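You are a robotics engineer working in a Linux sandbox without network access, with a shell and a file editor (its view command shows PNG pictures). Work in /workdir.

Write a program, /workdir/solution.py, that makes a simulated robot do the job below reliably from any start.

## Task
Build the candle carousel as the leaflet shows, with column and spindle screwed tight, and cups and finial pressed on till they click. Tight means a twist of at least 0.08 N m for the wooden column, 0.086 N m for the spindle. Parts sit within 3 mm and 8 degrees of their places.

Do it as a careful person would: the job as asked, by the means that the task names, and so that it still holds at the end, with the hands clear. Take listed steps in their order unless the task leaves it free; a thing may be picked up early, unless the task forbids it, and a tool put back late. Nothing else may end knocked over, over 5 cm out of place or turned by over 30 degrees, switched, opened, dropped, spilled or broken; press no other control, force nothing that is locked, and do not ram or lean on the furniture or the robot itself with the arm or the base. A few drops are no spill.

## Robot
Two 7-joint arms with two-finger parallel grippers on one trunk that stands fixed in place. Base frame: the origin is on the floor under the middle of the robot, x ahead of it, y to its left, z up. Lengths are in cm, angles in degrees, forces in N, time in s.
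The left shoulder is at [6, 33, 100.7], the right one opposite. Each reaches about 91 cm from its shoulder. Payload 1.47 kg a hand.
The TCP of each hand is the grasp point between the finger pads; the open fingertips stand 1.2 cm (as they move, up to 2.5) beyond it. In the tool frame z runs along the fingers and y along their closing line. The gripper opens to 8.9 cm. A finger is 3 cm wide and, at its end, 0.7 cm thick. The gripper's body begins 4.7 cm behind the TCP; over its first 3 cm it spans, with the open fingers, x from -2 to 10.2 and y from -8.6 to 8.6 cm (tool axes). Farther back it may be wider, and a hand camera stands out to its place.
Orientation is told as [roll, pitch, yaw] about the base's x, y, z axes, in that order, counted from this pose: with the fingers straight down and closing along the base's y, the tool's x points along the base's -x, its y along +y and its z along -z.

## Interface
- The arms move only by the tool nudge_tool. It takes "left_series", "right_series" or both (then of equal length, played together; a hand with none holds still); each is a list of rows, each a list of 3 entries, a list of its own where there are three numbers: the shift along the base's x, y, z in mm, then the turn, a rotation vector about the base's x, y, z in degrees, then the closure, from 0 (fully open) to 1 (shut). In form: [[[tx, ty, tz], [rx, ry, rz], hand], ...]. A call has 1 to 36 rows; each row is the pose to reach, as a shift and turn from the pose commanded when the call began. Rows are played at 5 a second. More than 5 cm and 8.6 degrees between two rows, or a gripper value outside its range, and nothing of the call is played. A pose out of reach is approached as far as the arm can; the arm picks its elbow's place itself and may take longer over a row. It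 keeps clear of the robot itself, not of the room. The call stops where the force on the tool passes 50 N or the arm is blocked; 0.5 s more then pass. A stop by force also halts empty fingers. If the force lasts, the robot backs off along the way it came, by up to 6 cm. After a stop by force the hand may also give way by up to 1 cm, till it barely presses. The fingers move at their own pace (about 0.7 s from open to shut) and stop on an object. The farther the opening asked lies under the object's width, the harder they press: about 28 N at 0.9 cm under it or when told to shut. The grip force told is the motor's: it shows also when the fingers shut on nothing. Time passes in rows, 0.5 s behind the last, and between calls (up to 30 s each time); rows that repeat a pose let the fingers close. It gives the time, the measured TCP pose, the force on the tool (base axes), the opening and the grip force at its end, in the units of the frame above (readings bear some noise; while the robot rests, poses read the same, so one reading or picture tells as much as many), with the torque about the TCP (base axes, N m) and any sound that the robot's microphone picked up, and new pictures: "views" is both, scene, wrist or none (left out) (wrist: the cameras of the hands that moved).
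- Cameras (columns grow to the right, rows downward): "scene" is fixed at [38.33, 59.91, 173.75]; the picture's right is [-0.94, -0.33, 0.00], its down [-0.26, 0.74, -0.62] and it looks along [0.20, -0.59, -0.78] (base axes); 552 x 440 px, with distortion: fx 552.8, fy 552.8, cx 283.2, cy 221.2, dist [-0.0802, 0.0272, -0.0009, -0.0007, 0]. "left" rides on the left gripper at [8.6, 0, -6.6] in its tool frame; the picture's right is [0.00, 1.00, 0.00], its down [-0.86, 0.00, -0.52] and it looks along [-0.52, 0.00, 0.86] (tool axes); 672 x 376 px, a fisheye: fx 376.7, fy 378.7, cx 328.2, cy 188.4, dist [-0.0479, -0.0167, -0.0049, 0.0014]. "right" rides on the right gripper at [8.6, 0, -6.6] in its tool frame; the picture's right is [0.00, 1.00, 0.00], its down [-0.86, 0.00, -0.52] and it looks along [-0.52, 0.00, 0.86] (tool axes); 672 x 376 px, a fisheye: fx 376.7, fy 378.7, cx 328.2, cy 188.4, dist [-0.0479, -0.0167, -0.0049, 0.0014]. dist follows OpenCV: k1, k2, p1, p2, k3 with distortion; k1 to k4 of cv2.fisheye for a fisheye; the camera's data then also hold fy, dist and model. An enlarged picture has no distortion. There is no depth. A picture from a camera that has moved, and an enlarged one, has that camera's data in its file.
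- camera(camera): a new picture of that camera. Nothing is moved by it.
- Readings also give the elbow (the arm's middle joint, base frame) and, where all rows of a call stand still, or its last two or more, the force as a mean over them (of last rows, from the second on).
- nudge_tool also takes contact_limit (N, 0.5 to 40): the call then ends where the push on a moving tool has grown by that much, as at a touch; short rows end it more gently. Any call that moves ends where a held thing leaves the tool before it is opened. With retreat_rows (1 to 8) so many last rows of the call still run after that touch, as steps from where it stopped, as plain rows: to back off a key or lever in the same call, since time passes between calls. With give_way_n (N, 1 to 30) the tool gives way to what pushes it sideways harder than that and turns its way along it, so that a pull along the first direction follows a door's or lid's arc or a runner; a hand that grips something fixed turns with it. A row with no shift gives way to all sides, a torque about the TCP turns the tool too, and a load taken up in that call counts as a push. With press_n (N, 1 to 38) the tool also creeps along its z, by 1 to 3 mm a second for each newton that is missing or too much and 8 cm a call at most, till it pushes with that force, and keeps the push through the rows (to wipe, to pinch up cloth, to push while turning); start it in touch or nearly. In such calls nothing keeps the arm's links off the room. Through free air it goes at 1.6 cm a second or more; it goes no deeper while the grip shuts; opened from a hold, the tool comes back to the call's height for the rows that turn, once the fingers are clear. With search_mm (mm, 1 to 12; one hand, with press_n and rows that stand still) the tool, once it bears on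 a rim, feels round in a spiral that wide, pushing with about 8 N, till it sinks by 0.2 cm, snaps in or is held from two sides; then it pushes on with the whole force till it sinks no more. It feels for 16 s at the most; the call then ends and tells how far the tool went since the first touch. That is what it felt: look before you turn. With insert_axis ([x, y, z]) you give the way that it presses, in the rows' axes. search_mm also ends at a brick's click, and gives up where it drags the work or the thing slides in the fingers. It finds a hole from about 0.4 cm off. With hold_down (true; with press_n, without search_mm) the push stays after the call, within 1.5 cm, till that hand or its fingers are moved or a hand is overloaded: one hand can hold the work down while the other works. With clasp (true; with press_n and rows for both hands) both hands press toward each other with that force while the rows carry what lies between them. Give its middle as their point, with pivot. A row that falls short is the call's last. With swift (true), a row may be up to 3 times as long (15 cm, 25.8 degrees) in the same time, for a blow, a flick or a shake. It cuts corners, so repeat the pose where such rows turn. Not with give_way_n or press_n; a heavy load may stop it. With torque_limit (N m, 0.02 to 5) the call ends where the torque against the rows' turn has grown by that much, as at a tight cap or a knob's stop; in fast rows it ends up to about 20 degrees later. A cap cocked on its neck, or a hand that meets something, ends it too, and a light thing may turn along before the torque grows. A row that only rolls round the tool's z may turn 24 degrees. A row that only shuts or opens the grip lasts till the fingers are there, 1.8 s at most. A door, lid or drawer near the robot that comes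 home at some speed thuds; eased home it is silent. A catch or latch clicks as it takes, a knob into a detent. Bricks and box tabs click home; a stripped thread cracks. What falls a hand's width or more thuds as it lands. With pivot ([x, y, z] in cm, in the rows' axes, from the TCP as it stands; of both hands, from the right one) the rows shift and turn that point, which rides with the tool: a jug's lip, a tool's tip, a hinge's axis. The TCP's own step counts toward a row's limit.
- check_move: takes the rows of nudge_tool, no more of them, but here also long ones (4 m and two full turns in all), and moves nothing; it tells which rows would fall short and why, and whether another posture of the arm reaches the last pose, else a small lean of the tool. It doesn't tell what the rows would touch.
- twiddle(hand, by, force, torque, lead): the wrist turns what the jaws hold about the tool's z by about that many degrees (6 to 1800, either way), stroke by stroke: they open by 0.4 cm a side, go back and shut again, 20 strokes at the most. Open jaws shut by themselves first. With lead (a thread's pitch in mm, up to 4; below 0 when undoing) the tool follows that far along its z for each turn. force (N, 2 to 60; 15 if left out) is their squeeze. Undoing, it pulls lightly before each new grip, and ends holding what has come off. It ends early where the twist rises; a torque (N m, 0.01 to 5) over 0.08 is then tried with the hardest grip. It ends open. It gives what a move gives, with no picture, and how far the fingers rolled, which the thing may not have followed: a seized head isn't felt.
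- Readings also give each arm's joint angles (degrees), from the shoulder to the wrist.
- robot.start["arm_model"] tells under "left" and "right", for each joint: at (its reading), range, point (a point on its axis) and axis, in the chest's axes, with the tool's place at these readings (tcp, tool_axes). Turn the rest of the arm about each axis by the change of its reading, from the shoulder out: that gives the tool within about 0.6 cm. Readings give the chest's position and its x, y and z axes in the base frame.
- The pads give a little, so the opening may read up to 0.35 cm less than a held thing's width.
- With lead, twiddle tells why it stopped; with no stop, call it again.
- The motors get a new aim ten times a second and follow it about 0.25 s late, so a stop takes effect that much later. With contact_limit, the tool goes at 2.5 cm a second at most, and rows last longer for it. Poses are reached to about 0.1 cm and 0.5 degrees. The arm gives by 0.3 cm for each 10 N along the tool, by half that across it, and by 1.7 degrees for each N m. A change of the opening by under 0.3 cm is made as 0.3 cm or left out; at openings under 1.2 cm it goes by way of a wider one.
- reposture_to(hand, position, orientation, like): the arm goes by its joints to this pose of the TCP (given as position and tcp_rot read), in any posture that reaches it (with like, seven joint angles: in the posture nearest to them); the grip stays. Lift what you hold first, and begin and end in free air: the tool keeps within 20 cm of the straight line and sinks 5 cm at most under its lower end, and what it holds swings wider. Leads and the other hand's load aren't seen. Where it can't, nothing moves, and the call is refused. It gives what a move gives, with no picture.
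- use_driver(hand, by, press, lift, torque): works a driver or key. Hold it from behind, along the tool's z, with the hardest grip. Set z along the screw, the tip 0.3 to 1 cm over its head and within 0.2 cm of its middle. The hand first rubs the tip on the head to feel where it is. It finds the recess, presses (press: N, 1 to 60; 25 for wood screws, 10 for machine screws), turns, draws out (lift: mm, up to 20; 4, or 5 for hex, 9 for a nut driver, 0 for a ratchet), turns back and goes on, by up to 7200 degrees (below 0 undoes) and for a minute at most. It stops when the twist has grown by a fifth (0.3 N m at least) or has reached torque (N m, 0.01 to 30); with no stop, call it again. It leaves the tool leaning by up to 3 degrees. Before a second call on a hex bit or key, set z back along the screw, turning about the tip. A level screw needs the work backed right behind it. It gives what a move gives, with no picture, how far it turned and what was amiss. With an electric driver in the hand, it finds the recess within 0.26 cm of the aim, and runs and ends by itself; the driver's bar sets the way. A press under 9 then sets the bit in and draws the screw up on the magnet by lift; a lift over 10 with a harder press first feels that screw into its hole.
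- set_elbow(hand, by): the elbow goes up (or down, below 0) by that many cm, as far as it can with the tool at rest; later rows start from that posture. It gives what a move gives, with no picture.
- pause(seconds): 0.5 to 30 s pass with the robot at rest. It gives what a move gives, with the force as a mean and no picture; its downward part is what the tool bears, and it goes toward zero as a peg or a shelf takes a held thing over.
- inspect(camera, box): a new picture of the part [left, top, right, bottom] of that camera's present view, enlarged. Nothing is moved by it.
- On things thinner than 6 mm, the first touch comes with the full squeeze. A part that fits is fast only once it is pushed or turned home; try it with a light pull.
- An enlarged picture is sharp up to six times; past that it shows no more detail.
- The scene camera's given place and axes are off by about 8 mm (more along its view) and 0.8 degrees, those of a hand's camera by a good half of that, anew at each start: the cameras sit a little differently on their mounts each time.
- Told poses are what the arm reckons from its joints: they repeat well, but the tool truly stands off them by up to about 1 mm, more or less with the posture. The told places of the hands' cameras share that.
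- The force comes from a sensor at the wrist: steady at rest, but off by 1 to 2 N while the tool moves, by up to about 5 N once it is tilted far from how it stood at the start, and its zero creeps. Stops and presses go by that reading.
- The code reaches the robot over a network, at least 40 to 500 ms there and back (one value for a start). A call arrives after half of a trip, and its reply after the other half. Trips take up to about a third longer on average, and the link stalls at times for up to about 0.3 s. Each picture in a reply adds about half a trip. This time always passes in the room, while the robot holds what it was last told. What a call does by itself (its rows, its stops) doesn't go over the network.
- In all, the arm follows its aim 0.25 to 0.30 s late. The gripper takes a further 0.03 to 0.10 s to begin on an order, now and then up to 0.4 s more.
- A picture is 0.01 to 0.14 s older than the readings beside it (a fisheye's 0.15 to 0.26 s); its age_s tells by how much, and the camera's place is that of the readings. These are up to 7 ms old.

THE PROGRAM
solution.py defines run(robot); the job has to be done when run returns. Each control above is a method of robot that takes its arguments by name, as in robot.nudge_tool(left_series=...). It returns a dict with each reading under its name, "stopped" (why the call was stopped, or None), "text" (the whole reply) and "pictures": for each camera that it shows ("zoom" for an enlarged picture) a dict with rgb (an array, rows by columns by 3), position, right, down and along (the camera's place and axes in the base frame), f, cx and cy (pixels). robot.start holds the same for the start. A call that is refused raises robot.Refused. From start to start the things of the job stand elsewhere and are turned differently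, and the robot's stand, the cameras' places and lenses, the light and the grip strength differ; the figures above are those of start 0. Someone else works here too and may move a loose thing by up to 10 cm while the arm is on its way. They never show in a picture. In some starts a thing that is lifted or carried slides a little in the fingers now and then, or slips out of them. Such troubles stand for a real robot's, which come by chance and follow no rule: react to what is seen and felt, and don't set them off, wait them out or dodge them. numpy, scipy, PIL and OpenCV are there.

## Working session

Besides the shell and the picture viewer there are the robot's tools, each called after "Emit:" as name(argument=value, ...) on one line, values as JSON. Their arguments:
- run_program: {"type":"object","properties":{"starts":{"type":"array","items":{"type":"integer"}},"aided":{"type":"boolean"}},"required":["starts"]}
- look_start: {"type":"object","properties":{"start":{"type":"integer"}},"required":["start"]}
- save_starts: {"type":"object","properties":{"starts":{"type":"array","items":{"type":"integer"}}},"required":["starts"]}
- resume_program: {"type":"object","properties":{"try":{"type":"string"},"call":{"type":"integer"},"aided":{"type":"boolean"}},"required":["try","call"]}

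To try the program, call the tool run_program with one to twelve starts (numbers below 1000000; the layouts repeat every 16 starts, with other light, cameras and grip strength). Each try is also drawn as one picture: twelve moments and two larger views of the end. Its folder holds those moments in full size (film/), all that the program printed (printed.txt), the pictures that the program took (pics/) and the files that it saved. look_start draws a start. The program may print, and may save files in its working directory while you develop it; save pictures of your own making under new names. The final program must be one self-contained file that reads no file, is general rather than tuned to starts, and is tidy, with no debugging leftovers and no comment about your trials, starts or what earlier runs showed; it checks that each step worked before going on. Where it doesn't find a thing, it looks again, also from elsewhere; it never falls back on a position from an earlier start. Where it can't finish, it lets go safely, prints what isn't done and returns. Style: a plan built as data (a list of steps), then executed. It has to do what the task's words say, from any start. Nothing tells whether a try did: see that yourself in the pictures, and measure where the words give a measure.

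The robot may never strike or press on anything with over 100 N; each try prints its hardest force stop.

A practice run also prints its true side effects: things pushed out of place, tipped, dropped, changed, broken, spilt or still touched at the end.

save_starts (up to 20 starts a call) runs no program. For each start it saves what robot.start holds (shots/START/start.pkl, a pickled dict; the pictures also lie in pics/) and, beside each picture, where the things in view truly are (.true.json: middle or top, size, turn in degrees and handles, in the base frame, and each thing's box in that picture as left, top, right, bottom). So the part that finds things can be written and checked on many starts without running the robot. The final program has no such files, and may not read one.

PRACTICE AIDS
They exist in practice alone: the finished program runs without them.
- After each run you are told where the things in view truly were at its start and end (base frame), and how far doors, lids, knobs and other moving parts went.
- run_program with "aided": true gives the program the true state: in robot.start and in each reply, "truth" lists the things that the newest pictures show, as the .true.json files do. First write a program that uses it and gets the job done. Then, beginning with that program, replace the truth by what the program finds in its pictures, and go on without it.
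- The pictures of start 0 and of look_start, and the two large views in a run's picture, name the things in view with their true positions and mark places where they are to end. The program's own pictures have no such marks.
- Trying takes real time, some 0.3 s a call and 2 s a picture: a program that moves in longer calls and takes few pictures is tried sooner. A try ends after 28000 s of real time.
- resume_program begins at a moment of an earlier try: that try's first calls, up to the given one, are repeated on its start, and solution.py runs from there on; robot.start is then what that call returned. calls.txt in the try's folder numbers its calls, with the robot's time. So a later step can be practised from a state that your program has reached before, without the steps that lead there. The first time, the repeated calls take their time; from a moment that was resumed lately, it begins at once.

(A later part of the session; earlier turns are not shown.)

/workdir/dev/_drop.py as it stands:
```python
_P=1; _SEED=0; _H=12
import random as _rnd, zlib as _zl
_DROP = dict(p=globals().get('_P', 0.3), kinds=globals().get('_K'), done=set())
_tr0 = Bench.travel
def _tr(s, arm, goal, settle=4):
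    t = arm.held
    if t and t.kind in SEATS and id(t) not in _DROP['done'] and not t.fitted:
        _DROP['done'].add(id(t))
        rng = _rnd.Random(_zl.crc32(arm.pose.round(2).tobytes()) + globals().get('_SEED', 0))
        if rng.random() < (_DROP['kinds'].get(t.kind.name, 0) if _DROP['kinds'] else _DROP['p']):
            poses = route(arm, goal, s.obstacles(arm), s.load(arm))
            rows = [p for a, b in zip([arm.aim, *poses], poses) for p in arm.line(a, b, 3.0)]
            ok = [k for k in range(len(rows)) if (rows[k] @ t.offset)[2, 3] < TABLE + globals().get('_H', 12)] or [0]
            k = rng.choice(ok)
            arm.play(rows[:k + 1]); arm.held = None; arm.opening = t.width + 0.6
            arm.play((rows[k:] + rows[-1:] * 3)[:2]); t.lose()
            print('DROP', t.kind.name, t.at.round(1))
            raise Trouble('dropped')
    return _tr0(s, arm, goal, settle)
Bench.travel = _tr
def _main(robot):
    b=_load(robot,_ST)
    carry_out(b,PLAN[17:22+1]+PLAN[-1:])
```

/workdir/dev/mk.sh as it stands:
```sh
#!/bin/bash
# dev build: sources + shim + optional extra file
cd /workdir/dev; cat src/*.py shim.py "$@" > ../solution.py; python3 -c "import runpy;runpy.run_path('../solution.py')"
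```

```bash
cd /workdir; cat dev/src/70_build.py; cat dev/drop.py dev/rd.sh dev/rs.py; cat sm lg
```

```text
# ---------------------------------------------------------------- the work

ATTEMPTS = 5
TWIST = 0.14                    # N m, well over what counts as tight


class Builder(Handler):
    """The steps of the job."""

    def get_ready(self):
        for arm in self.arms.values():
            arm.unwind()

    # The base

    def free_site(self):
        """The place nearest to the work site that the base can be drawn to in a straight line."""
        here = self.base.at[:2]
        cloud = self.cloud(self.group(self.base))[:, :2] - here
        room = np.minimum(10.9, norm(cloud, axis=1) - 0.05)
        sites = [WORK_SITE + (dx, dy) for dx in np.arange(0, 20, 0.5) for dy in np.arange(-15, 5, 0.5)]
        for site in sorted(sites, key=lambda site: norm(site - WORK_SITE)):
            way = site - here
            along = np.clip(cloud @ way / max(way @ way, 1e-6), 0, 1)
            if (norm(cloud - np.outer(along, way), axis=1) > room).all():
                return site
        return here

    def draw_base_near(self, turn):
        """Takes the base by its stud to where both hands reach it, turning it by so much at the most."""
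        base = self.base
        self.seek(base)
        for _ in range(3):
            site = self.free_site()
            if norm(site - WORK_SITE) > norm(base.at[:2] - WORK_SITE) - 1.5 and not base.carrier:
                return
            yaw = bearing(base.pose[:3, 0])
            goal = upright((*site, TABLE), yaw + np.clip(wrap(WORK_YAW - yaw, BASE.repeat), -turn, turn))
            arm = self.take(base, [goal])
            start, end = arm.aim, goal @ inv(base.offset)
            end[2, 3] = start[2, 3]
            arm.move(shifted(start, 0.5 * UP), shifted(end, 0.5 * UP), end, pace=1.0)
            self.let_go(arm, None)
            base.astray, turn = True, 0
            self.seek(base)

    def calibrate(self, side):
        """Finds how the hand's camera truly sits, from views of the base."""
        arm = self.take_turn(side)
        views = [self.view_from(arm, self.base.at + (0, aside, 2), 12 + abs(aside), *way) for aside, *way in
                 ((10, 34, 0, 30), (-10, 34, 0, 30), (0, 23, 70, 15), (0, 23, 0, 0), (0, 23, -70, 15))]
        mount, pose, miss = solve_mount(views, BASE.shape, self.base.pose)
        print("   mount", mount[:3, 3], turn_between(np.eye(4), mount), pose[:3, 3], bearing(pose[:3, 0]), miss)  #D
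        if miss > 1.5 or abs(pose[2, 3] - TABLE) > 0.4:
            raise Trouble(f"the {side} camera's views of the base disagree")
        arm.mount, self.base.pose = mount, pose

    # Putting it in

    def free_seats(self, kind):
        """The seats for that kind that are still empty, each as (host, pose on the host)."""
        host_kind, offsets = SEATS[kind]
        taken = [thing.at for thing in self.every(kind) if thing.fitted]
        return [(host, offset) for host in self.every(host_kind) for offset in offsets
                if all(norm((host.pose @ offset)[:3, 3] - at) > 1.5 for at in taken)]

    def goals(self, kind, host, offset):
        """The poses in which a part fills its seat."""
        return [host.pose @ offset @ turned(0, 0, yaw) for yaw in ([0] if kind is VANE else range(0, 360, 15))]

    def update_host(self, views, host, mouth, without):
        """Corrects the carousel's place by where the views show the host; mouth is the point that matters."""
        riders = [thing for thing in self.group(host) if thing is not without]
        firm = [thing for thing in riders if thing.kind not in (TREE, VANE)]
        spin = {BASE: 3, COLUMN: 15, HUB: 25}.get(host.kind, 0)
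        for span in (0.6, 2.0):
            found = self.measure(views, riders if host.kind is HUB else firm, (span, span, 0.3, 0, 0, spin),
                                 frame(mouth if host is self.base else host.at))
            if host.kind is HUB:
                screens = self.screens(riders) + [(VANE.shape.solids, found.pose @ vane.offset) for vane in riders[1:]]
                found = fit(views, [(HUB.shape, found.pose)], (0.2, 0.2, 0.3, 1, 1, 0.5), screens)
            if found.holds(0.45, 0.05):
                break
        else:
            self.base.astray = True
            raise Trouble(f"the {host.kind.name} can't be made out")
        seat = host.carrier.pose @ SEATS[HUB][1][0] if host.kind is HUB else host.pose
        self.base.pose = shifted(self.base.pose, (found.pose - seat)[:3, 3])
        host.pose = found.pose

    def update_held(self, arm):
        """Corrects how the held part sits in the fingers. Gives the view."""
        thing = arm.held
        view = arm.look(thing.cloud, 1.4)
        found = self.measure([view], [thing], (1.2, 0.15, 1.8, 0.5, 15, 0.5), arm.pose @ frame((0, 0, 1.5)))
        if not found.holds(0.5):
            raise Trouble(f"the {thing.kind.name} can't be made out in the fingers")
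        thing.pose = found.pose
        return view

    def line_up(self, arm, host, seat):
        """Brings the held part straight over its seat, by what the camera shows of both."""
        thing, kind = arm.held, arm.held.kind

        def hover():
            return shifted(host.pose @ seat, (kind.entry + HOVER) * UP) @ inv(thing.offset)

        back = 0 if kind is VANE else kind.shape.cloud[:, 0].max() + 0.3
        stand = shifted(hover(), polar(-back, bearing(hover()[:3, 0])))
        lift = lift_needed(arm, stand, kind.width, self.cloud([thing]), 0.5, [(kind.shape, thing.offset)])
        self.travel(arm, stand if lift <= 0 and arm.manages(stand) else hover())
        mouth = apply(host.pose @ seat, (0, 0, kind.entry))
        close = self.update_held(arm)
        wide = arm.look([mouth], 8 if host.kind is BASE else 4)
        self.update_host([wide, close], host, mouth, thing)
        arm.move(hover(), pace=1.0, settle=4)
        arm.move(hover())

    def set_in(self, arm, goal):
        """Lowers the held part into its seat, coaxing it where it catches on the rim."""
        thing, (low, high) = arm.held, arm.held.kind.proud

        def lower(force):
            arm.move(shifted(goal, -0.4 * UP) @ inv(thing.offset), pace=0.2, contact_limit=force)

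        for coax, argument in ((lower, 3), (lower, 4), (self.update_held, arm), (arm.feel_in, 3)):
            if thing.at[2] - goal[2, 3] > high:
                coax(argument)
                print("  ", coax.__name__[:2], round(thing.at[2] - goal[2, 3], 2))  #D
        arm.ease_off()
        if not low < thing.at[2] - goal[2, 3] < high + 0.05:
            arm.move(shifted(arm.aim, (thing.kind.entry + 1) * UP), pace=0.6, settle=2)
            raise Trouble(f"the {thing.kind.name} did not go in")

    def press_home(self, arm):
        """Pushes harder and harder till the click is heard."""
        for force in (7, 12, 17, 21, 25, 28, 31, 34, 34):
            arm.push(force)
            if arm.held.fast:
                arm.push(15)
                break
        arm.ease_off()
        print("   pressed", force)  #D

    def screw_tight(self, arm):
        thing, pose = arm.held, arm.held.pose
        straight = upright(thing.at) @ grip_pose(thing.kind, bearing(arm.pose[:3, 0]), 0)
        if norm(turn_between(arm.pose, straight)) > 1.5 or norm((straight - arm.pose)[:3, 3] * [1, 1, 0.3]) > 0.15:
            arm.set_fingers(thing.kind.width + PLAY)
            arm.move(straight, pace=0.5, settle=4)
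            arm.move(straight)
            thing.pose = pose
            arm.set_fingers(0)
        arm.opening = thing.kind.width + PLAY
        for _ in range(4):
            arm.command("twiddle", hand=arm.side, by=1800, lead=1.0, torque=TWIST)
            if "rose to the torque" in arm.reply["text"]:
                thing.fast = True
                break
        arm.roll(arm.read("joint angles")[6] / 2)

    def check(self, arm, thing, seat):
        """Makes sure by a new picture that the part, let go, stands in its seat."""
        kind, host = thing.kind, thing.carrier
        view = arm.look(thing.cloud, 5 if host is self.base else 3)
        found = self.measure([view], [thing], (0.6, 0.6, 1.2, 7, 7, min(kind.repeat, 15)))
        if not found.holds(0.5):
            thing.lose()
            raise Trouble(f"the {kind.name} is not in its seat")
        thing.pose = found.pose
        self.update_host([view], host, thing.at, thing)
        if host is self.base:
            yaw = wrap(bearing(apply(inv(host.pose), found.pose[:3, 3])) - bearing(seat[:3, 3]))
            host.pose = host.pose @ turned(0, 0, np.clip(yaw, -6, 6))
        thing.pose = found.pose
        off, lean = (thing.offset - seat)[:3, 3], lean_of(thing.offset)
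        print("   ck", off, round(lean, 1), round(found.quality, 2))  #D
        if norm(off[:2]) > 0.45 or abs(off[2]) > 0.45 or lean > 7:
            raise Trouble(f"the {kind.name} does not sit right")

    def add(self, kind, fasten):
        """Takes a part to a free seat, sets it in, fastens it if it has to be, and checks it."""
        thing = next(thing for thing in self.every(kind) if not thing.fitted)
        self.seek(self.base)
        host, seat = self.free_seats(kind)[0]
        if fasten and thing.carrier is host and norm(thing.at - (host.pose @ seat)[:3, 3]) < kind.proud[1] + 0.1:
            arm = self.take(thing, [thing.pose])
        else:
            arm = self.take(thing, self.goals(kind, host, seat))
            arm.move(shifted(arm.aim, 2.5 * UP), pace=0.6)
            seat = inv(host.pose) @ self.best_goal(arm, thing, inv(thing.offset), self.goals(kind, host, seat))[1]
            self.line_up(arm, host, seat)
            thing.fast = False
            self.set_in(arm, host.pose @ seat)
        if fasten:
            fasten(self, arm)
        self.let_go(arm, host)
        self.check(arm, thing, seat)
        if fasten and not thing.fast:
            raise Trouble(f"the {kind.name} is not fast yet")
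        droop = frame(turn=(0, 2.7 if kind is VANE else 0, 0))
        thing.offset, thing.fitted = upright(seat[:3, 3], bearing(thing.offset[:3, 0])) @ droop, True

    def do(self, step):
        """Does a step, trying anew from where things stand when it goes wrong. Tells whether it worked."""
        for _ in range(ATTEMPTS):
            try:
                step.action(self, *step.arguments)
                return True
            except Trouble as trouble:
                print(f"{step.name}: {trouble}")
        return False


@dataclass
class Step:
    name: str
    action: object
    arguments: tuple = ()


def add(count, kind, fasten=None):
    return [Step(kind.name + (f" {k + 1}" if count > 1 else ""), Builder.add, (kind, fasten)) for k in range(count)]


PLAN = [
    Step("arms to their places", Builder.get_ready),
    Step("find the base", Builder.survey, ("right", [BASE], MIDDLE)),
    Step("right camera", Builder.calibrate, ("right",)),
    Step("find the right side's parts", Builder.survey, ("right", [HOLDER, HUB, DISC, FINIAL], RIGHT_SIDE)),
    Step("left camera", Builder.calibrate, ("left",)),
    Step("find the left side's parts", Builder.survey, ("left", [RACK, TREE], LEFT_SIDE)),
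    Step("base within reach", Builder.draw_base_near, (22,)),
    *add(3, TREE),
    Step("base to the work site", Builder.draw_base_near, (0,)),
    *add(3, CUP, Builder.press_home),
    *add(1, COLUMN, Builder.screw_tight),
    *add(1, DISC),
    *add(1, SPINDLE, Builder.screw_tight),
    *add(3, CANDLE),
    *add(1, HUB),
    *add(6, VANE),
    *add(1, FINIAL, Builder.press_home),
    Step("hands clear", Builder.empty_hands),
]


def carry_out(builder, steps):
    for number, step in enumerate(steps):
        if not builder.do(step):
            print("Not done:", ", ".join(step.name for step in steps[number:-1]))
            builder.do(steps[-1])
            return


def run(robot):
    carry_out(Builder(robot), PLAN)
import random as _rnd, zlib as _zl
_DROP = dict(p=globals().get('_P', 0.3), kinds=globals().get('_K'), done=set())
_tr0 = Bench.travel
def _tr(s, arm, goal, settle=4):
    t = arm.held
    if t and t.kind in SEATS and id(t) not in _DROP['done'] and not t.fitted:
        _DROP['done'].add(id(t))
        rng = _rnd.Random(_zl.crc32(arm.pose.round(2).tobytes()) + globals().get('_SEED', 0))
        if rng.random() < (_DROP['kinds'].get(t.kind.name, 0) if _DROP['kinds'] else _DROP['p']):
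            poses = route(arm, goal, s.obstacles(arm), s.load(arm))
            rows = [p for a, b in zip([arm.aim, *poses], poses) for p in arm.line(a, b, 3.0)]
            ok = [k for k in range(len(rows)) if (rows[k] @ t.offset)[2, 3] < TABLE + globals().get('_H', 12)] or [0]
            k = rng.choice(ok)
            arm.play(rows[:k + 1]); arm.held = None; arm.opening = t.width + 0.6
            arm.play((rows[k:] + rows[-1:] * 3)[:2]); t.lose()
            print('DROP', t.kind.name, t.at.round(1))
            raise Trouble('dropped')
    return _tr0(s, arm, goal, settle)
Bench.travel = _tr
#!/bin/bash
# rd.sh RUN STEP LAST P SEED H : resume with simulated drops
cd /workdir/dev
( echo "_P=$4; _SEED=$5; _H=${6:-12}"; cat drop.py; echo "def _main(robot):
    b=_load(robot,_ST)
    carry_out(b,PLAN[$2:$3+1]+PLAN[-1:])" ) > _drop.py
python3 rs.py $1 $2 _drop.py
# rs.py run step [last_step|extra.py] : build a solution that resumes at that step
import sys,glob,pickle,subprocess
d=sorted(glob.glob('/workdir/runs/'+sys.argv[1]))[-1]; step=int(sys.argv[2]); x=sys.argv[3] if len(sys.argv)>3 else '999'
st=pickle.load(open(d+'/dump.pkl','rb'))['states'][step]
code=f"_ST=_pk.loads({pickle.dumps(st)!r})\n_CALL0={st['call']}\n"
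if x.isdigit(): code+=f"""
def _main(robot):
    b=_load(robot,_ST)
    carry_out(b,PLAN[{step}:{int(x)+1}])
"""
else: code+=open(x).read()
open('/workdir/dev/_extra.py','w').write(code)
subprocess.run(['/workdir/dev/mk.sh','_extra.py']); print('try',d.split('/')[-1],'call',st['call'])
#!/usr/bin/env python3
# one line per step
import sys,glob,re
for a in sys.argv[1:]:
  for d in sorted(glob.glob('/workdir/runs/'+a)):
    print('#####',d.split('/')[-1],end='')
    for l in open(d+'/printed.txt'):
        l=re.sub(r' +',' ',l.strip()).replace('[ ','[').replace(' ]',']').replace(', ',',')
        if l.startswith('== step'): print('\n'+re.sub(r' real.*','',l[8:]).replace('call ','#'),end=':')
        elif l.startswith('== end'): print('\n'+l)
        elif l.startswith('plan'): print(' '+' '.join(l.split()[2:]),end='')
        elif l.startswith('#'):
            m=re.search(r'heard: \w+',l)
            if m: print(' <'+m.group(0)[7:]+'>',end='')
            m=re.search(r'rolled: (\d+)',l)
            if m: print(' tw'+m.group(1),end='')
            if 'out of reach' in l: print(' OOR',end='')
            if 'held thing' in l: print(' LEFT',end='')
        elif l and not l.startswith(('fit','detect','look','mount')): print(' '+l[:150],end='')
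#!/bin/bash
# lg run [from-pattern] [width]
d=$(ls -d /workdir/runs/$1 | tail -1); grep -v '^ *$' $d/printed.txt | sed -n "/${2:-.}/,\$p" | sed 's/, /,/g; s/  */ /g; s/\[ /[/g; s/ \]/]/g' | cut -c1-${3:-220}
```

```bash
cd /workdir; dev/mk.sh && wc solution.py; ls runs | tail -5
```

```text
 1740 10669 86379 solution.py
019_start28
019_start29
020_start23
021_start22
022_start20
```

Emit:
run_program(starts=[15,17,24,30,35,39], aided=true)

```text
start 15: the program ran to its end; ended at 1223 s after 475 calls; force stops 0; side effects: none; picture: runs/023_start15/film.png
truly, at the start (base frame, cm): carousel base middle [70.2, -8.5, 75.6], turned -101.0 degrees; slim candle middle [77.4, 10.5, 78.4], turned -78.0 degrees; wooden tree middle [62.8, 8.3, 77.2], turned -91.0 degrees; slim candle middle [76.4, 15.4, 78.4], turned -78.0 degrees; wooden tree middle [53.3, 15.7, 77.2], turned -82.0 degrees; slim candle middle [75.3, 20.3, 78.4], turned -78.0 degrees; wooden tree middle [57.9, 24.7, 77.2], turned -78.0 degrees; scalloped disc middle [76.5, -41.6, 74.4], turned -80.0 degrees; vane hub middle [77.7, -27.4, 75.7], turned -69.0 degrees; vane middle [56.3, -43.2, 76.6], turned -94.0 degrees; vane middle [61.8, -43.6, 76.6], turned -94.0 degrees; vane middle [67.3, -44.0, 76.6], turned -94.0 degrees; vane middle [57.2, -31.6, 76.6], turned 86.0 degrees; vane middle [62.6, -32.0, 76.6], turned 86.0 degrees; vane middle [68.1, -32.4, 76.6], turned 86.0 degrees; candle cup middle [72.1, 9.4, 76.6], turned -78.0 degrees
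truly, at the end (base frame, cm): carousel base middle [59.3, -3.7, 75.6], turned -79.0 degrees; slim candle middle [66.1, -2.3, 80.1], turned -163.0 degrees; wooden tree middle [61.1, 1.6, 78.4], turned -35.0 degrees; slim candle middle [54.7, 1.6, 80.1], turned -135.0 degrees; wooden tree middle [53.8, -4.8, 78.4], turned -102.0 degrees; slim candle middle [57.0, -10.3, 80.1], turned -57.0 degrees; wooden tree middle [62.9, -7.9, 78.4], turned -97.0 degrees; scalloped disc middle [59.2, -3.7, 84.5], turned -11.0 degrees; vane hub middle [59.3, -3.7, 97.6], turned -43.0 degrees; vane middle [52.2, -5.8, 97.5], turned -163.0 degrees; vane middle [57.6, -10.8, 97.5], turned -103.0 degrees; vane middle [64.6, -8.7, 97.5], turned -43.0 degrees; vane middle [53.9, 1.3, 97.5], turned 137.0 degrees; vane middle [60.9, 3.5, 97.5], turned 77.0 degrees; vane middle [66.3, -1.5, 97.5], turned 17.0 degrees; candle cup middle [66.1, -2.3, 76.4], turned 176.0 degrees

start 17: the program ran to its end; ended at 1235 s after 436 calls; force stops 0; side effects: none; picture: runs/023_start17/film.png
truly, at the start (base frame, cm): carousel base middle [73.0, -7.2, 75.6], turned -88.0 degrees; slim candle middle [72.1, 11.8, 78.4], turned -90.0 degrees; wooden tree middle [54.4, 5.1, 77.2], turned -110.0 degrees; slim candle middle [72.0, 16.8, 78.4], turned -90.0 degrees; wooden tree middle [54.0, 12.9, 77.2], turned -103.0 degrees; slim candle middle [72.0, 21.8, 78.4], turned -90.0 degrees; wooden tree middle [59.4, 24.4, 77.2], turned -115.0 degrees; scalloped disc middle [78.2, -40.5, 74.4], turned -115.0 degrees; vane hub middle [78.3, -26.9, 75.7], turned -75.0 degrees; vane middle [53.9, -39.7, 76.6], turned -111.0 degrees; vane middle [59.0, -41.6, 76.6], turned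 -111.0 degrees; vane middle [64.1, -43.6, 76.6], turned -111.0 degrees; vane middle [58.1, -28.8, 76.6], turned 69.0 degrees; vane middle [63.2, -30.8, 76.6], turned 69.0 degrees; vane middle [68.3, -32.8, 76.6], turned 69.0 degrees; candle cup middle [66.7, 11.7, 76.6], turned -90.0 degrees
truly, at the end (base frame, cm): carousel base middle [59.9, -2.6, 75.6], turned -72.0 degrees; slim candle middle [66.6, -0.4, 80.1], turned -106.0 degrees; wooden tree middle [61.1, 2.9, 78.4], turned -108.0 degrees; slim candle middle [54.7, 2.0, 80.1], turned -89.0 degrees; wooden tree middle [54.6, -4.3, 78.4], turned -116.0 degrees; slim candle middle [58.5, -9.5, 80.1], turned -164.0 degrees; wooden tree middle [64.1, -6.3, 78.4], turned -142.0 degrees; scalloped disc middle [60.0, -2.5, 84.5], turned -47.0 degrees; vane hub middle [60.0, -2.6, 97.6], turned -38.0 degrees; vane middle [53.2, -5.3, 97.5], turned -158.0 degrees; vane middle [58.9, -9.8, 97.5], turned -98.0 degrees; vane middle [65.7, -7.1, 97.5], turned -38.0 degrees; vane middle [54.2, 2.0, 97.5], turned 142.0 degrees; vane middle [61.0, 4.7, 97.5], turned 82.0 degrees; vane middle [66.8, 0.1, 97.5], turned 22.0 degrees; candle cup middle [66.6, -0.4, 76.4], turned 169.0 degrees

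start 24: the program ran to its end; ended at 1556 s after 493 calls; force stops 0; side effects: none; picture: runs/023_start24/film.png
truly, at the start (base frame, cm): carousel base middle [71.6, -9.8, 75.6], turned -98.0 degrees; slim candle middle [75.0, 13.1, 78.4], turned -82.0 degrees; wooden tree middle [55.1, 4.8, 77.2], turned -104.0 degrees; slim candle middle [74.3, 18.0, 78.4], turned -82.0 degrees; wooden tree middle [62.6, 5.2, 77.2], turned -79.0 degrees; slim candle middle [73.6, 23.0, 78.4], turned -82.0 degrees; wooden tree middle [56.5, 15.1, 77.2], turned -83.0 degrees; scalloped disc middle [76.2, -40.3, 74.4], turned -115.0 degrees; vane hub middle [78.3, -26.9, 75.7], turned -75.0 degrees; vane middle [55.7, -44.2, 76.6], turned -89.0 degrees; vane middle [61.2, -44.0, 76.6], turned -89.0 degrees; vane middle [66.7, -43.9, 76.6], turned -89.0 degrees; vane middle [55.5, -32.6, 76.6], turned 91.0 degrees; vane middle [61.0, -32.4, 76.6], turned 91.0 degrees; vane middle [66.5, -32.3, 76.6], turned 91.0 degrees; candle cup middle [69.6, 12.3, 76.6], turned -82.0 degrees
truly, at the end (base frame, cm): carousel base middle [59.2, -4.4, 75.6], turned -89.0 degrees; slim candle middle [66.2, -4.3, 80.1], turned 169.0 degrees; wooden tree middle [53.6, -4.5, 78.4], turned -103.0 degrees; slim candle middle [55.6, 1.5, 80.1], turned -86.0 degrees; wooden tree middle [62.1, -9.3, 78.4], turned -9.0 degrees; slim candle middle [55.8, -10.6, 80.1], turned 141.0 degrees; wooden tree middle [61.9, 0.4, 78.4], turned -112.0 degrees; scalloped disc middle [59.2, -4.4, 84.5], turned -15.0 degrees; vane hub middle [59.2, -4.4, 97.6], turned -36.0 degrees; vane middle [60.1, 2.9, 97.5], turned 84.0 degrees; vane middle [53.3, -0.1, 97.5], turned 144.0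 degrees; vane middle [52.5, -7.4, 97.5], turned -156.0 degrees; vane middle [66.0, -1.5, 97.5], turned 24.0 degrees; vane middle [65.1, -8.8, 97.5], turned -36.0 degrees; vane middle [58.4, -11.7, 97.5], turned -96.0 degrees; candle cup middle [66.2, -4.3, 76.4], turned 165.0 degrees

start 30: the program ran to its end; ended at 1356 s after 491 calls; force stops 0; side effects: none; picture: runs/023_start30/film.png
truly, at the start (base frame, cm): carousel base middle [69.5, -5.2, 75.6], turned -91.0 degrees; slim candle middle [72.8, 11.5, 78.4], turned -101.0 degrees; wooden tree middle [56.0, 3.9, 77.2], turned -73.0 degrees; slim candle middle [73.7, 16.4, 78.4], turned -101.0 degrees; wooden tree middle [55.9, 17.8, 77.2], turned -102.0 degrees; slim candle middle [74.6, 21.3, 78.4], turned -101.0 degrees; wooden tree middle [56.3, 23.3, 77.2], turned -120.0 degrees; scalloped disc middle [76.0, -39.9, 74.4], turned -86.0 degrees; vane hub middle [77.3, -27.2, 75.7], turned -75.0 degrees; vane middle [56.9, -34.1, 76.6], turned -88.0 degrees; vane middle [62.4, -34.0, 76.6], turned -88.0 degrees; vane middle [67.9, -33.8, 76.6], turned -88.0 degrees; vane middle [56.6, -22.5, 76.6], turned 92.0 degrees; vane middle [62.1, -22.4, 76.6], turned 92.0 degrees; vane middle [67.6, -22.2, 76.6], turned 92.0 degrees; candle cup middle [67.5, 12.5, 76.6], turned -101.0 degrees
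truly, at the end (base frame, cm): carousel base middle [59.5, -2.5, 75.6], turned -69.0 degrees; slim candle middle [66.0, 0.0, 80.1], turned -169.0 degrees; wooden tree middle [63.9, -6.0, 78.4], turned -67.0 degrees; slim candle middle [54.0, 1.8, 80.1], turned -152.0 degrees; wooden tree middle [54.3, -4.5, 78.4], turned -126.0 degrees; slim candle middle [58.4, -9.5, 80.1], turned -58.0 degrees; wooden tree middle [60.4, 3.0, 78.4], turned -84.0 degrees; scalloped disc middle [59.4, -2.5, 84.5], turned -26.0 degrees; vane hub middle [59.5, -2.5, 97.6], turned -45.0 degrees; vane middle [52.4, -4.5, 97.5], turned -165.0 degrees; vane middle [57.6, -9.7, 97.5], turned -105.0 degrees; vane middle [64.7, -7.7, 97.5], turned -45.0 degrees; vane middle [54.2, 2.6, 97.5], turned 135.0 degrees; vane middle [61.3, 4.6, 97.5], turned 75.0 degrees; vane middle [66.6, -0.6, 97.5], turned 15.0 degrees; candle cup middle [66.0, 0.0, 76.4], turned -175.0 degrees

start 35: the program ran to its end; ended at 1291 s after 490 calls; force stops 0; side effects: none; picture: runs/023_start35/film.png
truly, at the start (base frame, cm): carousel base middle [65.7, -6.6, 75.6], turned -93.0 degrees; slim candle middle [79.3, 11.1, 78.4], turned -60.0 degrees; wooden tree middle [55.1, 7.8, 77.2], turned -123.0 degrees; slim candle middle [76.8, 15.5, 78.4], turned -60.0 degrees; wooden tree middle [54.1, 14.9, 77.2], turned -80.0 degrees; slim candle middle [74.3, 19.8, 78.4], turned -60.0 degrees; wooden tree middle [55.6, 19.9, 77.2], turned -97.0 degrees; scalloped disc middle [76.4, -36.6, 74.4], turned -72.0 degrees; vane hub middle [81.5, -25.9, 75.7], turned -72.0 degrees; vane middle [57.5, -43.0, 76.6], turned -83.0 degrees; vane middle [62.9, -42.3, 76.6], turned -83.0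 degrees; vane middle [68.4, -41.7, 76.6], turned -83.0 degrees; vane middle [56.1, -31.5, 76.6], turned 97.0 degrees; vane middle [61.5, -30.8, 76.6], turned 97.0 degrees; vane middle [67.0, -30.2, 76.6], turned 97.0 degrees; candle cup middle [74.6, 8.4, 76.6], turned -60.0 degrees
truly, at the end (base frame, cm): carousel base middle [60.4, -2.3, 75.6], turned -72.0 degrees; slim candle middle [67.0, -0.3, 80.1], turned -127.0 degrees; wooden tree middle [55.1, -4.0, 78.4], turned -104.0 degrees; slim candle middle [55.2, 2.4, 80.1], turned -42.0 degrees; wooden tree middle [64.5, -6.1, 78.4], turned -107.0 degrees; slim candle middle [58.9, -9.2, 80.1], turned -65.0 degrees; wooden tree middle [61.6, 3.1, 78.4], turned -170.0 degrees; scalloped disc middle [60.4, -2.4, 84.5], turned -87.0 degrees; vane hub middle [60.3, -2.3, 97.6], turned -46.0 degrees; vane middle [53.2, -4.1, 97.5], turned -166.0 degrees; vane middle [58.3, -9.4, 97.5], turned -106.0 degrees; vane middle [65.5, -7.6, 97.5], turned -46.0 degrees; vane middle [55.2, 2.9, 97.5], turned 134.0 degrees; vane middle [62.3, 4.7, 97.5], turned 74.0 degrees; vane middle [67.5, -0.6, 97.5], turned 14.0 degrees; candle cup middle [67.0, -0.2, 76.4], turned -60.0 degrees

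start 39: the program ran to its end; ended at 1240 s after 505 calls; force stops 0; side effects: none; picture: runs/023_start39/film.png
truly, at the start (base frame, cm): carousel base middle [65.4, -9.2, 75.6], turned -102.0 degrees; slim candle middle [74.3, 7.3, 78.4], turned -84.0 degrees; wooden tree middle [60.7, 8.4, 77.2], turned -54.0 degrees; slim candle middle [73.8, 12.3, 78.4], turned -84.0 degrees; wooden tree middle [53.1, 11.4, 77.2], turned -85.0 degrees; slim candle middle [73.3, 17.2, 78.4], turned -84.0 degrees; wooden tree middle [57.5, 19.9, 77.2], turned -84.0 degrees; scalloped disc middle [80.1, -40.2, 74.4], turned -100.0 degrees; vane hub middle [82.9, -27.7, 75.7], turned -99.0 degrees; vane middle [57.2, -43.0, 76.6], turned -82.0 degrees; vane middle [62.7, -42.3, 76.6], turned -82.0 degrees; vane middle [68.1, -41.6, 76.6], turned -82.0 degrees; vane middle [55.7, -31.5, 76.6], turned 98.0 degrees; vane middle [61.1, -30.8, 76.6], turned 98.0 degrees; vane middle [66.6, -30.1, 76.6], turned 98.0 degrees; candle cup middle [68.9, 6.8, 76.6], turned -84.0 degrees
truly, at the end (base frame, cm): carousel base middle [59.7, -3.5, 75.6], turned -86.0 degrees; slim candle middle [66.6, -3.1, 80.1], turned 179.0 degrees; wooden tree middle [62.8, -8.1, 78.4], turned -20.0 degrees; slim candle middle [55.8, 2.3, 80.1], turned -87.0 degrees; wooden tree middle [54.1, -3.9, 78.4], turned -98.0 degrees; slim candle middle [56.6, -9.9, 80.2], turned -89.0 degrees; wooden tree middle [62.2, 1.5, 78.4], turned -110.0 degrees; scalloped disc middle [59.6, -3.5, 84.5], turned -77.0 degrees; vane hub middle [59.7, -3.5, 97.6], turned -86.0 degrees; vane middle [53.6, -7.6, 97.5], turned -146.0 degrees; vane middle [60.2, -10.8, 97.5], turned -86.0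 degrees; vane middle [66.3, -6.7, 97.5], turned -26.0 degrees; vane middle [53.1, -0.3, 97.5], turned 154.0 degrees; vane middle [59.1, 3.8, 97.5], turned 94.0 degrees; vane middle [65.7, 0.6, 97.5], turned 34.0 degrees; candle cup middle [66.7, -3.1, 76.4], turned 169.0 degrees
```

```bash
cd /workdir; for d in runs/023_*; do echo "## $d"; grep -E "mount|^[a-z].*: |Not done|search|closer|tumble" $d/printed.txt | sed 's/  */ /g' | cut -c1-170; done; ./sm 023_start24 | cut -c1-260
```

```text
## runs/023_start15
 mount [-0.14 -0.22 -0.47] [ 0.2 -0.2 0.34] [70.11 -8.44 73.85] -10.798385987110645 0.6194014562193666
 mount [-0.26 0.1 -0.34] [ 0.07 -0.05 -0.32] [70.21 -8.44 74.01] -10.7258139910817 0.5200134266129555
base within reach: the base is not where it was
 #103 nudge left_se=10 press_n=6 search_=3 insert_=[0, 0, -1] t 232.3 [63.78, -8.27, 79.01] [-0.1, 5.3, 145.3] F [-0.1, 0.6, 0.9] T [-0.03, 0.0, 0.0] g 3.0 the left tool 
 #121 nudge left_se=10 press_n=6 search_=3 insert_=[0, 0, -1] t 278.0 [66.78, -2.72, 79.65] [0.6, 9.5, 147.4] F [-2.5, 0.3, 7.5] T [-0.15, 0.08, -0.01] g 1.95 the left to
 #147 nudge left_se=10 press_n=6 search_=3 insert_=[0, 0, -1] t 332.2 [54.68, 1.19, 79.57] [-0.3, 9.0, 146.9] F [1.8, 3.0, 4.7] T [-0.04, -0.14, -0.02] g 2.0 the left too
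cup 2: the cup is not fast yet
 #190 nudge left_se=10 press_n=6 search_=3 insert_=[0, 0, -1] t 406.9 [57.4, -10.71, 79.47] [-0.3, -1.3, 133.6] F [0.3, -0.6, 1.1] T [-0.17, -0.09, -0.01] g 1.95 the left
 #233 nudge right_s=10 press_n=6 search_=3 insert_=[0, 0, -1] t 560.2 [59.24, -3.8, 86.32] [0.0, 5.1, -144.7] F [0.7, -0.2, 0.2] T [0.06, 0.07, 0.03] g 5.6 the right tool
 #286 nudge left_se=10 press_n=6 search_=3 insert_=[0, 0, -1] t 806.4 [54.66, 1.8, 83.6] [0.2, 10.0, 104.6] F [-0.5, 0.4, 0.2] T [-0.11, -0.11, 0.01] g 1.4 the left tool 
 #305 nudge left_se=10 press_n=6 search_=3 insert_=[0, 0, -1] t 846.8 [56.81, -10.28, 83.58] [-0.1, 10.5, -161.8] F [-0.2, 0.7, 0.6] T [-0.11, -0.07, -0.02] g 1.4 the lef
 #370 nudge right_s=10 press_n=6 search_=3 insert_=[0, 0, -1] t 997.2 [56.55, -1.02, 99.96] [0.2, 0.5, 136.3] F [0.5, -0.6, 0.3] T [0.0, -0.01, 0.01] g 1.2 the right tool
 #389 nudge right_s=10 press_n=6 search_=3 insert_=[0, 0, -1] t 1036.2 [55.66, -4.72, 99.89] [0.2, 1.6, -164.4] F [0.7, -0.2, 0.9] T [0.05, 0.09, 0.01] g 1.2 the right to
 #407 nudge right_s=10 press_n=6 search_=3 insert_=[0, 0, -1] t 1088.6 [58.45, -7.06, 100.01] [0.6, -0.1, -100.9] F [-1.8, -5.2, 7.5] T [-0.05, 0.08, 0.02] g 1.2 the righ
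vane 5: the vane did not go in
vane 5: the hub can't be made out
 #427 nudge right_s=10 press_n=6 search_=3 insert_=[0, 0, -1] t 1129.4 [58.48, -7.31, 99.97] [0.5, -0.7, -102.5] F [0.0, 0.0, 0.4] T [0.04, 0.03, 0.01] g 1.2 the right to
 #463 nudge right_s=10 press_n=6 search_=3 insert_=[0, 0, -1] t 1206.2 [59.26, -3.65, 102.45] [0.4, 20.4, -147.8] F [0.9, -0.7, 0.4] T [0.12, 0.15, 0.05] g 1.6 the right 
## runs/023_start17
 mount [-0.18 0.04 -0.24] [0.09 0.02 0.07] [72.99 -7.19 73.95] 1.7466447851924276 0.5148347138729195
 mount [ 0.36 -0.68 -0.5 ] [0.19 0.09 0.41] [72.96 -7.11 74. ] 1.7728092722369178 0.5828006914605521
 #101 nudge left_se=10 press_n=6 search_=3 insert_=[0, 0, -1] t 244.1 [66.09, -8.18, 79.1] [0.1, 10.4, 143.8] F [-0.1, -0.2, 0.9] T [0.03, 0.0, 0.0] g 2.96 the left tool 
 #157 nudge left_se=10 press_n=6 search_=3 insert_=[0, 0, -1] t 379.5 [54.2, 1.46, 79.47] [-0.3, -1.6, 144.7] F [-0.7, -2.2, 0.8] T [-0.09, 0.04, -0.01] g 2.03 the left t
 #219 nudge right_s=10 press_n=6 search_=3 insert_=[0, 0, -1] t 579.8 [59.84, -2.45, 86.5] [0.1, 10.4, -147.2] F [0.8, -0.2, 0.1] T [0.01, 0.12, 0.03] g 5.62 the right to
 #272 nudge left_se=10 press_n=6 search_=3 insert_=[0, 0, -1] t 838.9 [54.65, 2.01, 83.48] [-0.8, 5.7, 166.2] F [-0.1, 0.5, 0.7] T [-0.02, -0.04, 0.0] g 1.4 the left tool
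 #291 nudge left_se=10 press_n=6 search_=3 insert_=[0, 0, -1] t 879.9 [58.59, -9.33, 83.47] [0.1, -4.3, 91.2] F [0.1, 0.4, 1.5] T [-0.1, -0.01, 0.0] g 1.4 the left tool w
 #372 nudge right_s=10 press_n=6 search_=3 insert_=[0, 0, -1] t 1095.4 [56.22, -3.84, 99.93] [0.6, 0.5, -162.5] F [4.1, 0.9, 5.4] T [0.1, -0.13, 0.02] g 1.21 the right to
 #423 nudge right_s=10 press_n=6 search_=3 insert_=[0, 0, -1] t 1214.6 [59.9, -2.58, 102.52] [0.5, 20.2, -146.9] F [0.7, -0.4, 0.8] T [0.04, 0.16, 0.06] g 1.6 the right t
## runs/023_start24
 mount [0.49 0.38 0.47] [ 0.2 -0.24 -0.17] [71.64 -9.84 73.97] -8.25932080236218 0.5116638995061601
 mount [ 0.23 -0.29 1.01] [-0.15 0.26 -0.28] [71.66 -9.81 74.05] -8.154339291058209 0.42071079579333814
 #125 nudge left_se=10 press_n=6 search_=3 insert_=[0, 0, -1] t 357.7 [66.83, -0.99, 79.68] [-0.4, 9.9, 151.2] F [5.0, 2.4, 4.3] T [0.12, -0.15, -0.01] g 1.96 the left to
 #150 nudge left_se=10 press_n=6 search_=3 insert_=[0, 0, -1] t 423.3 [54.93, 2.08, 79.56] [-0.2, 9.1, 150.4] F [-2.1, 2.3, 8.1] T [0.09, 0.12, -0.02] g 2.03 the left too
 #175 nudge left_se=10 press_n=6 search_=3 insert_=[0, 0, -1] t 491.2 [58.23, -9.43, 79.76] [-0.1, 0.0, 136.1] F [-1.7, 0.8, 7.5] T [0.07, 0.04, 0.0] g 1.96 the left tool
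column: the base can't be made out
 #238 nudge right_s=10 press_n=6 search_=3 insert_=[0, 0, -1] t 743.6 [59.75, -2.38, 86.36] [0.1, 5.0, -144.1] F [0.3, -0.8, 1.5] T [0.05, 0.09, 0.01] g 5.6 the right too
spindle: the column can't be made out
candle 1: the candle is not where it was
 #296 nudge left_se=10 press_n=6 search_=3 insert_=[0, 0, -1] t 1037.6 [66.32, -4.1, 83.72] [0.0, 25.1, 74.5] F [0.3, -0.5, 1.4] T [0.12, 0.01, -0.02] g 1.4 the left tool
 #314 nudge left_se=10 press_n=6 search_=3 insert_=[0, 0, -1] t 1078.3 [55.65, 1.54, 83.59] [-0.4, 5.7, 151.2] F [0.5, -0.4, 0.6] T [0.06, 0.07, 0.0] g 1.36 the left tool
hub: the hub has slipped out of the right hand
 search [(78.5, -26.6, 75.6, 1, 0.7), (78.5, -26.6, 75.6, 1, 0.69)]
 closer [(78.6, -26.6, 75.6, 0, 0.87)]
 #381 nudge right_s=10 press_n=6 search_=3 insert_=[0, 0, -1] t 1268.7 [58.67, -8.16, 100.01] [0.2, 1.3, -99.2] F [0.1, -0.3, 0.9] T [0.06, 0.04, 0.01] g 1.19 the right t
## runs/023_start30
 mount [ 0.31 -0.46 -0.79] [-0.26 -0.06 -0.27] [69.67 -5.11 74.06] -0.6860402370688933 0.42192513643264923
 mount [ 0.04 -0.34 0.36] [-0.08 0.22 0.38] [69.56 -5.19 73.93] -0.7251762456905271 0.44720084155526485
 #65 nudge left_se=10 press_n=6 search_=3 insert_=[0, 0, -1] t 168.0 [64.37, -0.58, 78.85] [-0.5, -0.4, 156.0] F [0.2, 0.1, 0.7] T [0.02, -0.09, 0.0] g 2.97 the left tool
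 #83 nudge left_se=10 press_n=6 search_=3 insert_=[0, 0, -1] t 200.6 [58.28, -8.02, 78.86] [0.2, 0.4, 140.2] F [-0.3, -0.7, 0.8] T [0.08, -0.05, 0.0] g 3.0 the left tool 
 #132 nudge left_se=10 press_n=6 search_=3 insert_=[0, 0, -1] t 326.8 [66.35, -0.31, 79.58] [-0.6, 9.4, 157.1] F [0.8, 1.7, 5.7] T [0.18, -0.05, 0.0] g 1.95 the left tool
 #156 nudge left_se=10 press_n=6 search_=3 insert_=[0, 0, -1] t 382.0 [53.99, 1.26, 79.36] [0.0, -1.1, 144.3] F [-1.4, 0.7, 6.2] T [0.15, 0.0, -0.01] g 1.95 the left tool
 #181 nudge left_se=10 press_n=6 search_=3 insert_=[0, 0, -1] t 433.9 [58.62, -9.45, 79.44] [0.9, 1.1, 142.5] F [2.5, 0.6, 1.1] T [0.13, -0.12, 0.01] g 1.95 the left tool
 #225 nudge right_s=10 press_n=6 search_=3 insert_=[0, 0, -1] t 603.5 [59.56, -2.5, 86.55] [0.0, 5.5, -157.4] F [0.5, 0.6, 1.1] T [-0.08, 0.03, -0.01] g 5.61 the right to
 #267 nudge left_se=10 press_n=6 search_=3 insert_=[0, 0, -1] t 834.6 [66.05, 0.0, 83.39] [-0.3, -5.6, -153.9] F [-0.3, -1.1, 0.8] T [0.06, -0.05, 0.0] g 1.39 the left to
 #285 nudge left_se=10 press_n=6 search_=3 insert_=[0, 0, -1] t 870.9 [53.99, 1.81, 83.45] [-0.7, 4.4, 117.8] F [0.1, -0.5, 0.9] T [0.09, -0.08, 0.01] g 1.39 the left too
 #303 nudge left_se=10 press_n=6 search_=3 insert_=[0, 0, -1] t 925.1 [58.27, -9.5, 83.42] [0.2, 10.3, -150.7] F [3.4, 0.3, 2.9] T [0.12, -0.3, 0.03] g 1.39 the left tool
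vane 5: the vane can't be made out in the fingers
finial: the finial did not come between the fingers
 search []
 search []
 search [(77.4, -45.8, 75.2, 11, 0.75)]
 closer [(77.4, -45.9, 75.2, 5, 0.65)]
 tumble ('right', 5, np.float64(5.1204916481614795), 10, 10, [62, -49], 0)
 search []
 search [(62.0, -49.0, 75.2, 5, 0.77), (62.0, -49.0, 75.1, 5, 0.77)]
 closer [(62.0, -49.0, 75.3, 1, 0.71)]
 #479 nudge right_s=10 press_n=6 search_=3 insert_=[0, 0, -1] t 1337.8 [59.53, -2.42, 102.43] [0.3, -0.6, -149.3] F [0.8, 0.0, 1.1] T [-0.1, 0.04, 0.01] g 1.55 the right 
## runs/023_start35
 mount [-0.05 -0.02 0.22] [0.2 0.32 0.01] [65.63 -6.49 73.94] -2.851107205008412 0.6083987148036962
 mount [-0.07 -0.08 -0.58] [-0.01 -0.01 -0.76] [65.65 -6.5 73.89] -2.5883056903736223 0.6152197462354427
 #66 nudge left_se=10 press_n=6 search_=3 insert_=[0, 0, -1] t 172.8 [61.22, 2.05, 78.81] [0.3, 0.8, 154.1] F [0.2, 0.5, 0.6] T [-0.04, 0.05, 0.01] g 2.97 the left tool w
 #84 nudge left_se=10 press_n=6 search_=3 insert_=[0, 0, -1] t 203.2 [54.89, -5.28, 78.87] [0.2, 1.1, 139.5] F [0.4, 0.2, 0.6] T [-0.08, 0.04, 0.01] g 2.97 the left tool 
 #102 nudge left_se=10 press_n=6 search_=3 insert_=[0, 0, -1] t 251.9 [64.29, -6.74, 78.82] [0.2, 5.4, 139.8] F [-2.5, -3.3, 5.9] T [-0.16, 0.13, 0.0] g 3.01 the left too
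 #121 nudge left_se=10 press_n=6 search_=3 insert_=[0, 0, -1] t 300.5 [66.67, -0.34, 79.38] [0.0, 10.1, 155.7] F [3.0, 1.0, 5.0] T [0.1, -0.06, 0.02] g 1.99 the left tool
cup 1: the cup is not fast yet
 #165 nudge left_se=10 press_n=6 search_=3 insert_=[0, 0, -1] t 384.4 [54.77, 2.13, 79.43] [-0.1, 9.2, 139.9] F [2.9, 0.6, 3.6] T [0.0, -0.01, 0.02] g 1.99 the left tool 
cup 2: the cup does not sit right
 #249 nudge right_s=10 press_n=6 search_=3 insert_=[0, 0, -1] t 610.4 [60.25, -2.41, 86.34] [0.3, 4.8, -157.1] F [0.1, 0.0, 0.7] T [-0.01, 0.01, 0.0] g 5.6 the right tool
 #303 nudge left_se=10 press_n=6 search_=3 insert_=[0, 0, -1] t 879.3 [55.02, 2.45, 83.37] [0.3, 11.0, 174.0] F [5.6, 0.9, 3.0] T [0.08, -0.16, 0.01] g 1.4 the left tool 
 #386 nudge right_s=10 press_n=6 search_=3 insert_=[0, 0, -1] t 1080.4 [57.83, 0.53, 100.06] [0.1, 0.5, 131.5] F [-0.2, -0.8, 0.6] T [0.06, -0.1, -0.01] g 1.19 the right 
 #405 nudge right_s=10 press_n=6 search_=3 insert_=[0, 0, -1] t 1122.5 [56.64, -3.08, 100.03] [0.3, -0.5, -169.0] F [-0.5, -0.6, 1.0] T [0.1, -0.14, -0.01] g 1.19 the rig
 #423 nudge right_s=10 press_n=6 search_=3 insert_=[0, 0, -1] t 1162.0 [59.28, -5.92, 100.04] [0.1, -0.8, -107.2] F [-0.5, 0.3, 0.8] T [0.12, -0.11, 0.01] g 1.19 the righ
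 #458 nudge right_s=10 press_n=6 search_=3 insert_=[0, 0, -1] t 1243.2 [60.26, -2.33, 102.11] [-0.1, -0.3, -154.5] F [-1.1, -0.7, 0.5] T [0.1, -0.14, 0.0] g 1.61 the righ
finial: the finial is not fast yet
## runs/023_start39
 mount [-0.14 0.3 0.55] [-0.09 0.19 -0. ] [65.33 -9.04 73.92] -11.888612392195531 0.6460175234115096
 mount [-0.08 0.27 0.46] [ 0.54 0.19 -0.22] [65.39 -9.15 73.95] -11.937391284237716 0.47924820655364314
 #133 nudge left_se=10 press_n=6 search_=3 insert_=[0, 0, -1] t 295.2 [55.87, 1.17, 79.51] [-0.1, 8.9, 145.9] F [0.3, -2.5, 0.4] T [-0.14, -0.03, -0.02] g 2.03 the left t
 #156 nudge left_se=10 press_n=6 search_=3 insert_=[0, 0, -1] t 345.4 [57.78, -11.07, 79.45] [-0.2, -1.0, 144.8] F [-2.0, -2.0, 1.2] T [-0.07, 0.05, 0.0] g 1.95 the left 
 #183 nudge left_se=10 press_n=6 search_=3 insert_=[0, 0, -1] t 397.5 [59.28, -4.44, 83.94] [0.1, 0.6, 142.9] F [-0.1, -7.1, 5.6] T [0.06, -0.09, 0.01] g 2.37 the left to
 #205 nudge right_s=10 press_n=6 search_=3 insert_=[0, 0, -1] t 514.4 [59.54, -3.68, 86.47] [-0.1, 18.7, -147.4] F [0.0, -0.7, 0.5] T [0.06, -0.02, 0.02] g 5.59 the right
 #258 nudge left_se=10 press_n=6 search_=3 insert_=[0, 0, -1] t 761.6 [55.75, 2.33, 83.57] [0.2, 4.8, 150.5] F [0.1, 0.3, 0.7] T [-0.04, -0.04, 0.0] g 1.35 the left tool 
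 #341 nudge right_s=10 press_n=6 search_=3 insert_=[0, 0, -1] t 955.0 [56.19, -1.85, 100.02] [0.3, 0.5, 156.0] F [-0.4, -0.6, 1.2] T [0.02, -0.13, -0.01] g 1.2 the right 
 #406 nudge right_s=10 press_n=6 search_=3 insert_=[0, 0, -1] t 1106.0 [59.51, -3.38, 102.08] [0.7, -0.7, -157.0] F [0.6, -0.8, 1.0] T [-0.02, -0.03, -0.01] g 1.61 the ri
finial: the finial is not fast yet
finial: the finial is not fast yet
finial: the finial is not fast yet
finial: the finial is not fast yet
finial: the finial is not fast yet
Not done: finial
##### 023_start24
0 arms to their places #0:
1 find the base #2:
2 right camera #6:
3 find the right side's parts #16:
4 left camera #20:
5 find the left side's parts #31:
6 base within reach #35: 4.79 (15,0)
7 tree 1 #48: 4.8 (345,0) lo 0.02 ck [-0. -0. -0.02] 0.2 0.9
8 tree 2 #64: 4.76 (300,0) lo 0.6 lo 0.06 ck [0.04 0. 0.02] 0.1 0.93
9 tree 3 #80: 4.11 (255,10) lo -0.01 ck [-0.05 0.08 -0.11] 0.2 0.93
10 base to the work site #95: 4.8 (15,0)
11 cup 1 #109: 4.06 (150,10) lo 0.96 lo 0.89 up 0.9 fe 0.59 <snap> pressed 21 ck [-0.06 0. 0.04] 0.6 0.94
12 cup 2 #135: 3.84 (315,10) lo 1.04 lo 0.88 up 0.91 fe 0.72 <snap> pressed 17 ck [-0. 0.01 0.07] 0.5 0.91
13 cup 3 #160: 3.55 (150,0) lo 0.89 lo 0.77 up 0.81 fe 0.38 <snap> pressed 21 ck [0.03 0.06 0.03] 0.5 0.94
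14 column #186: 4.8 (75,0) lo 0.98 lo 0.31 tw1080 tw1 column: the base can't be made out 4.79 (90,0) tw1 ck [0.01 -0.01 0.05] 0.2 0.84
15 disc #222: 4.55 (315,5) lo 1.76 lo 1.74 up 1.73 fe -0.13 ck [0.02 -0.07 -0.1] 0.8 0.89
16 spindle #241: 4.8 (75,0) spindle: the column can't be made out lo 0.79 tw1150 tw1004 ck [-0.01 0.06 -0.06] 0.6 0.94
17 candle 1 #275: 3.51 (75,25) candle 1: the candle is not where it was 3.51 (75,25) lo 1.34 lo 1.41 up 1.41 fe 0.12 ck [0.02 0.03 0.11] 0.2 0.94
18 candle 2 #299: 4.6 (60,5) lo 1.36 lo 1.36 up 1.26 fe -0.06 ck [-0.04 -0.01 -0.01] 0.1 0.94
19 candle 3 #317: 4.34 (120,-5) lo 1.31 lo 0.03 ck [-0.02 0.08 0.] 0.6 0.91
20 hub #334: 4.4 (15,10) LEFT hub: the hub has slipped out of the right hand search [(78.5,-26.6,75.6,1,0.7),(78.5,-26.6,75.6,1,0.69)] closer [(78.6,-26.6,75.6,0,0.87)] 4.4 (135,10) lo 0.03 ck [-0.04 -0.02 0.02] 0.5 0.92
21 vane 1 #366: 4.36 (180,0) lo 0.88 lo 0.86 up 0.91 fe -0.02 ck [-0.12 0.03 0.18] 3.7 0.9
22 vane 2 #384: 2.45 (0,0) lo 0.02 ck [0.03 -0.05 0.08] 3.4 0.95
23 vane 3 #399: 2.59 (0,0) lo -0.02 ck [0.05 -0.05 0.01] 3.8 0.95
24 vane 4 #415: 2.6 (0,0) lo 0.83 lo -0.02 ck [0.05 0.04 0.05] 3.5 0.89
25 vane 5 #433: 2.38 (180,0) lo 0.09 ck [-0.1 -0.03 -0.11] 3.4 0.76
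26 vane 6 #450: 2.58 (180,0) lo 0.89 lo 0.03 ck [0.01 -0.03 -0.02] 2.3 0.85
27 finial #467: 2.6 (0,30) lo 0.27 <snap> pressed 17 ck [0.04 0.04 0.1] 0.9 0.86
28 hands clear #489:
== end real 1574 cpu 64 pics 125
```

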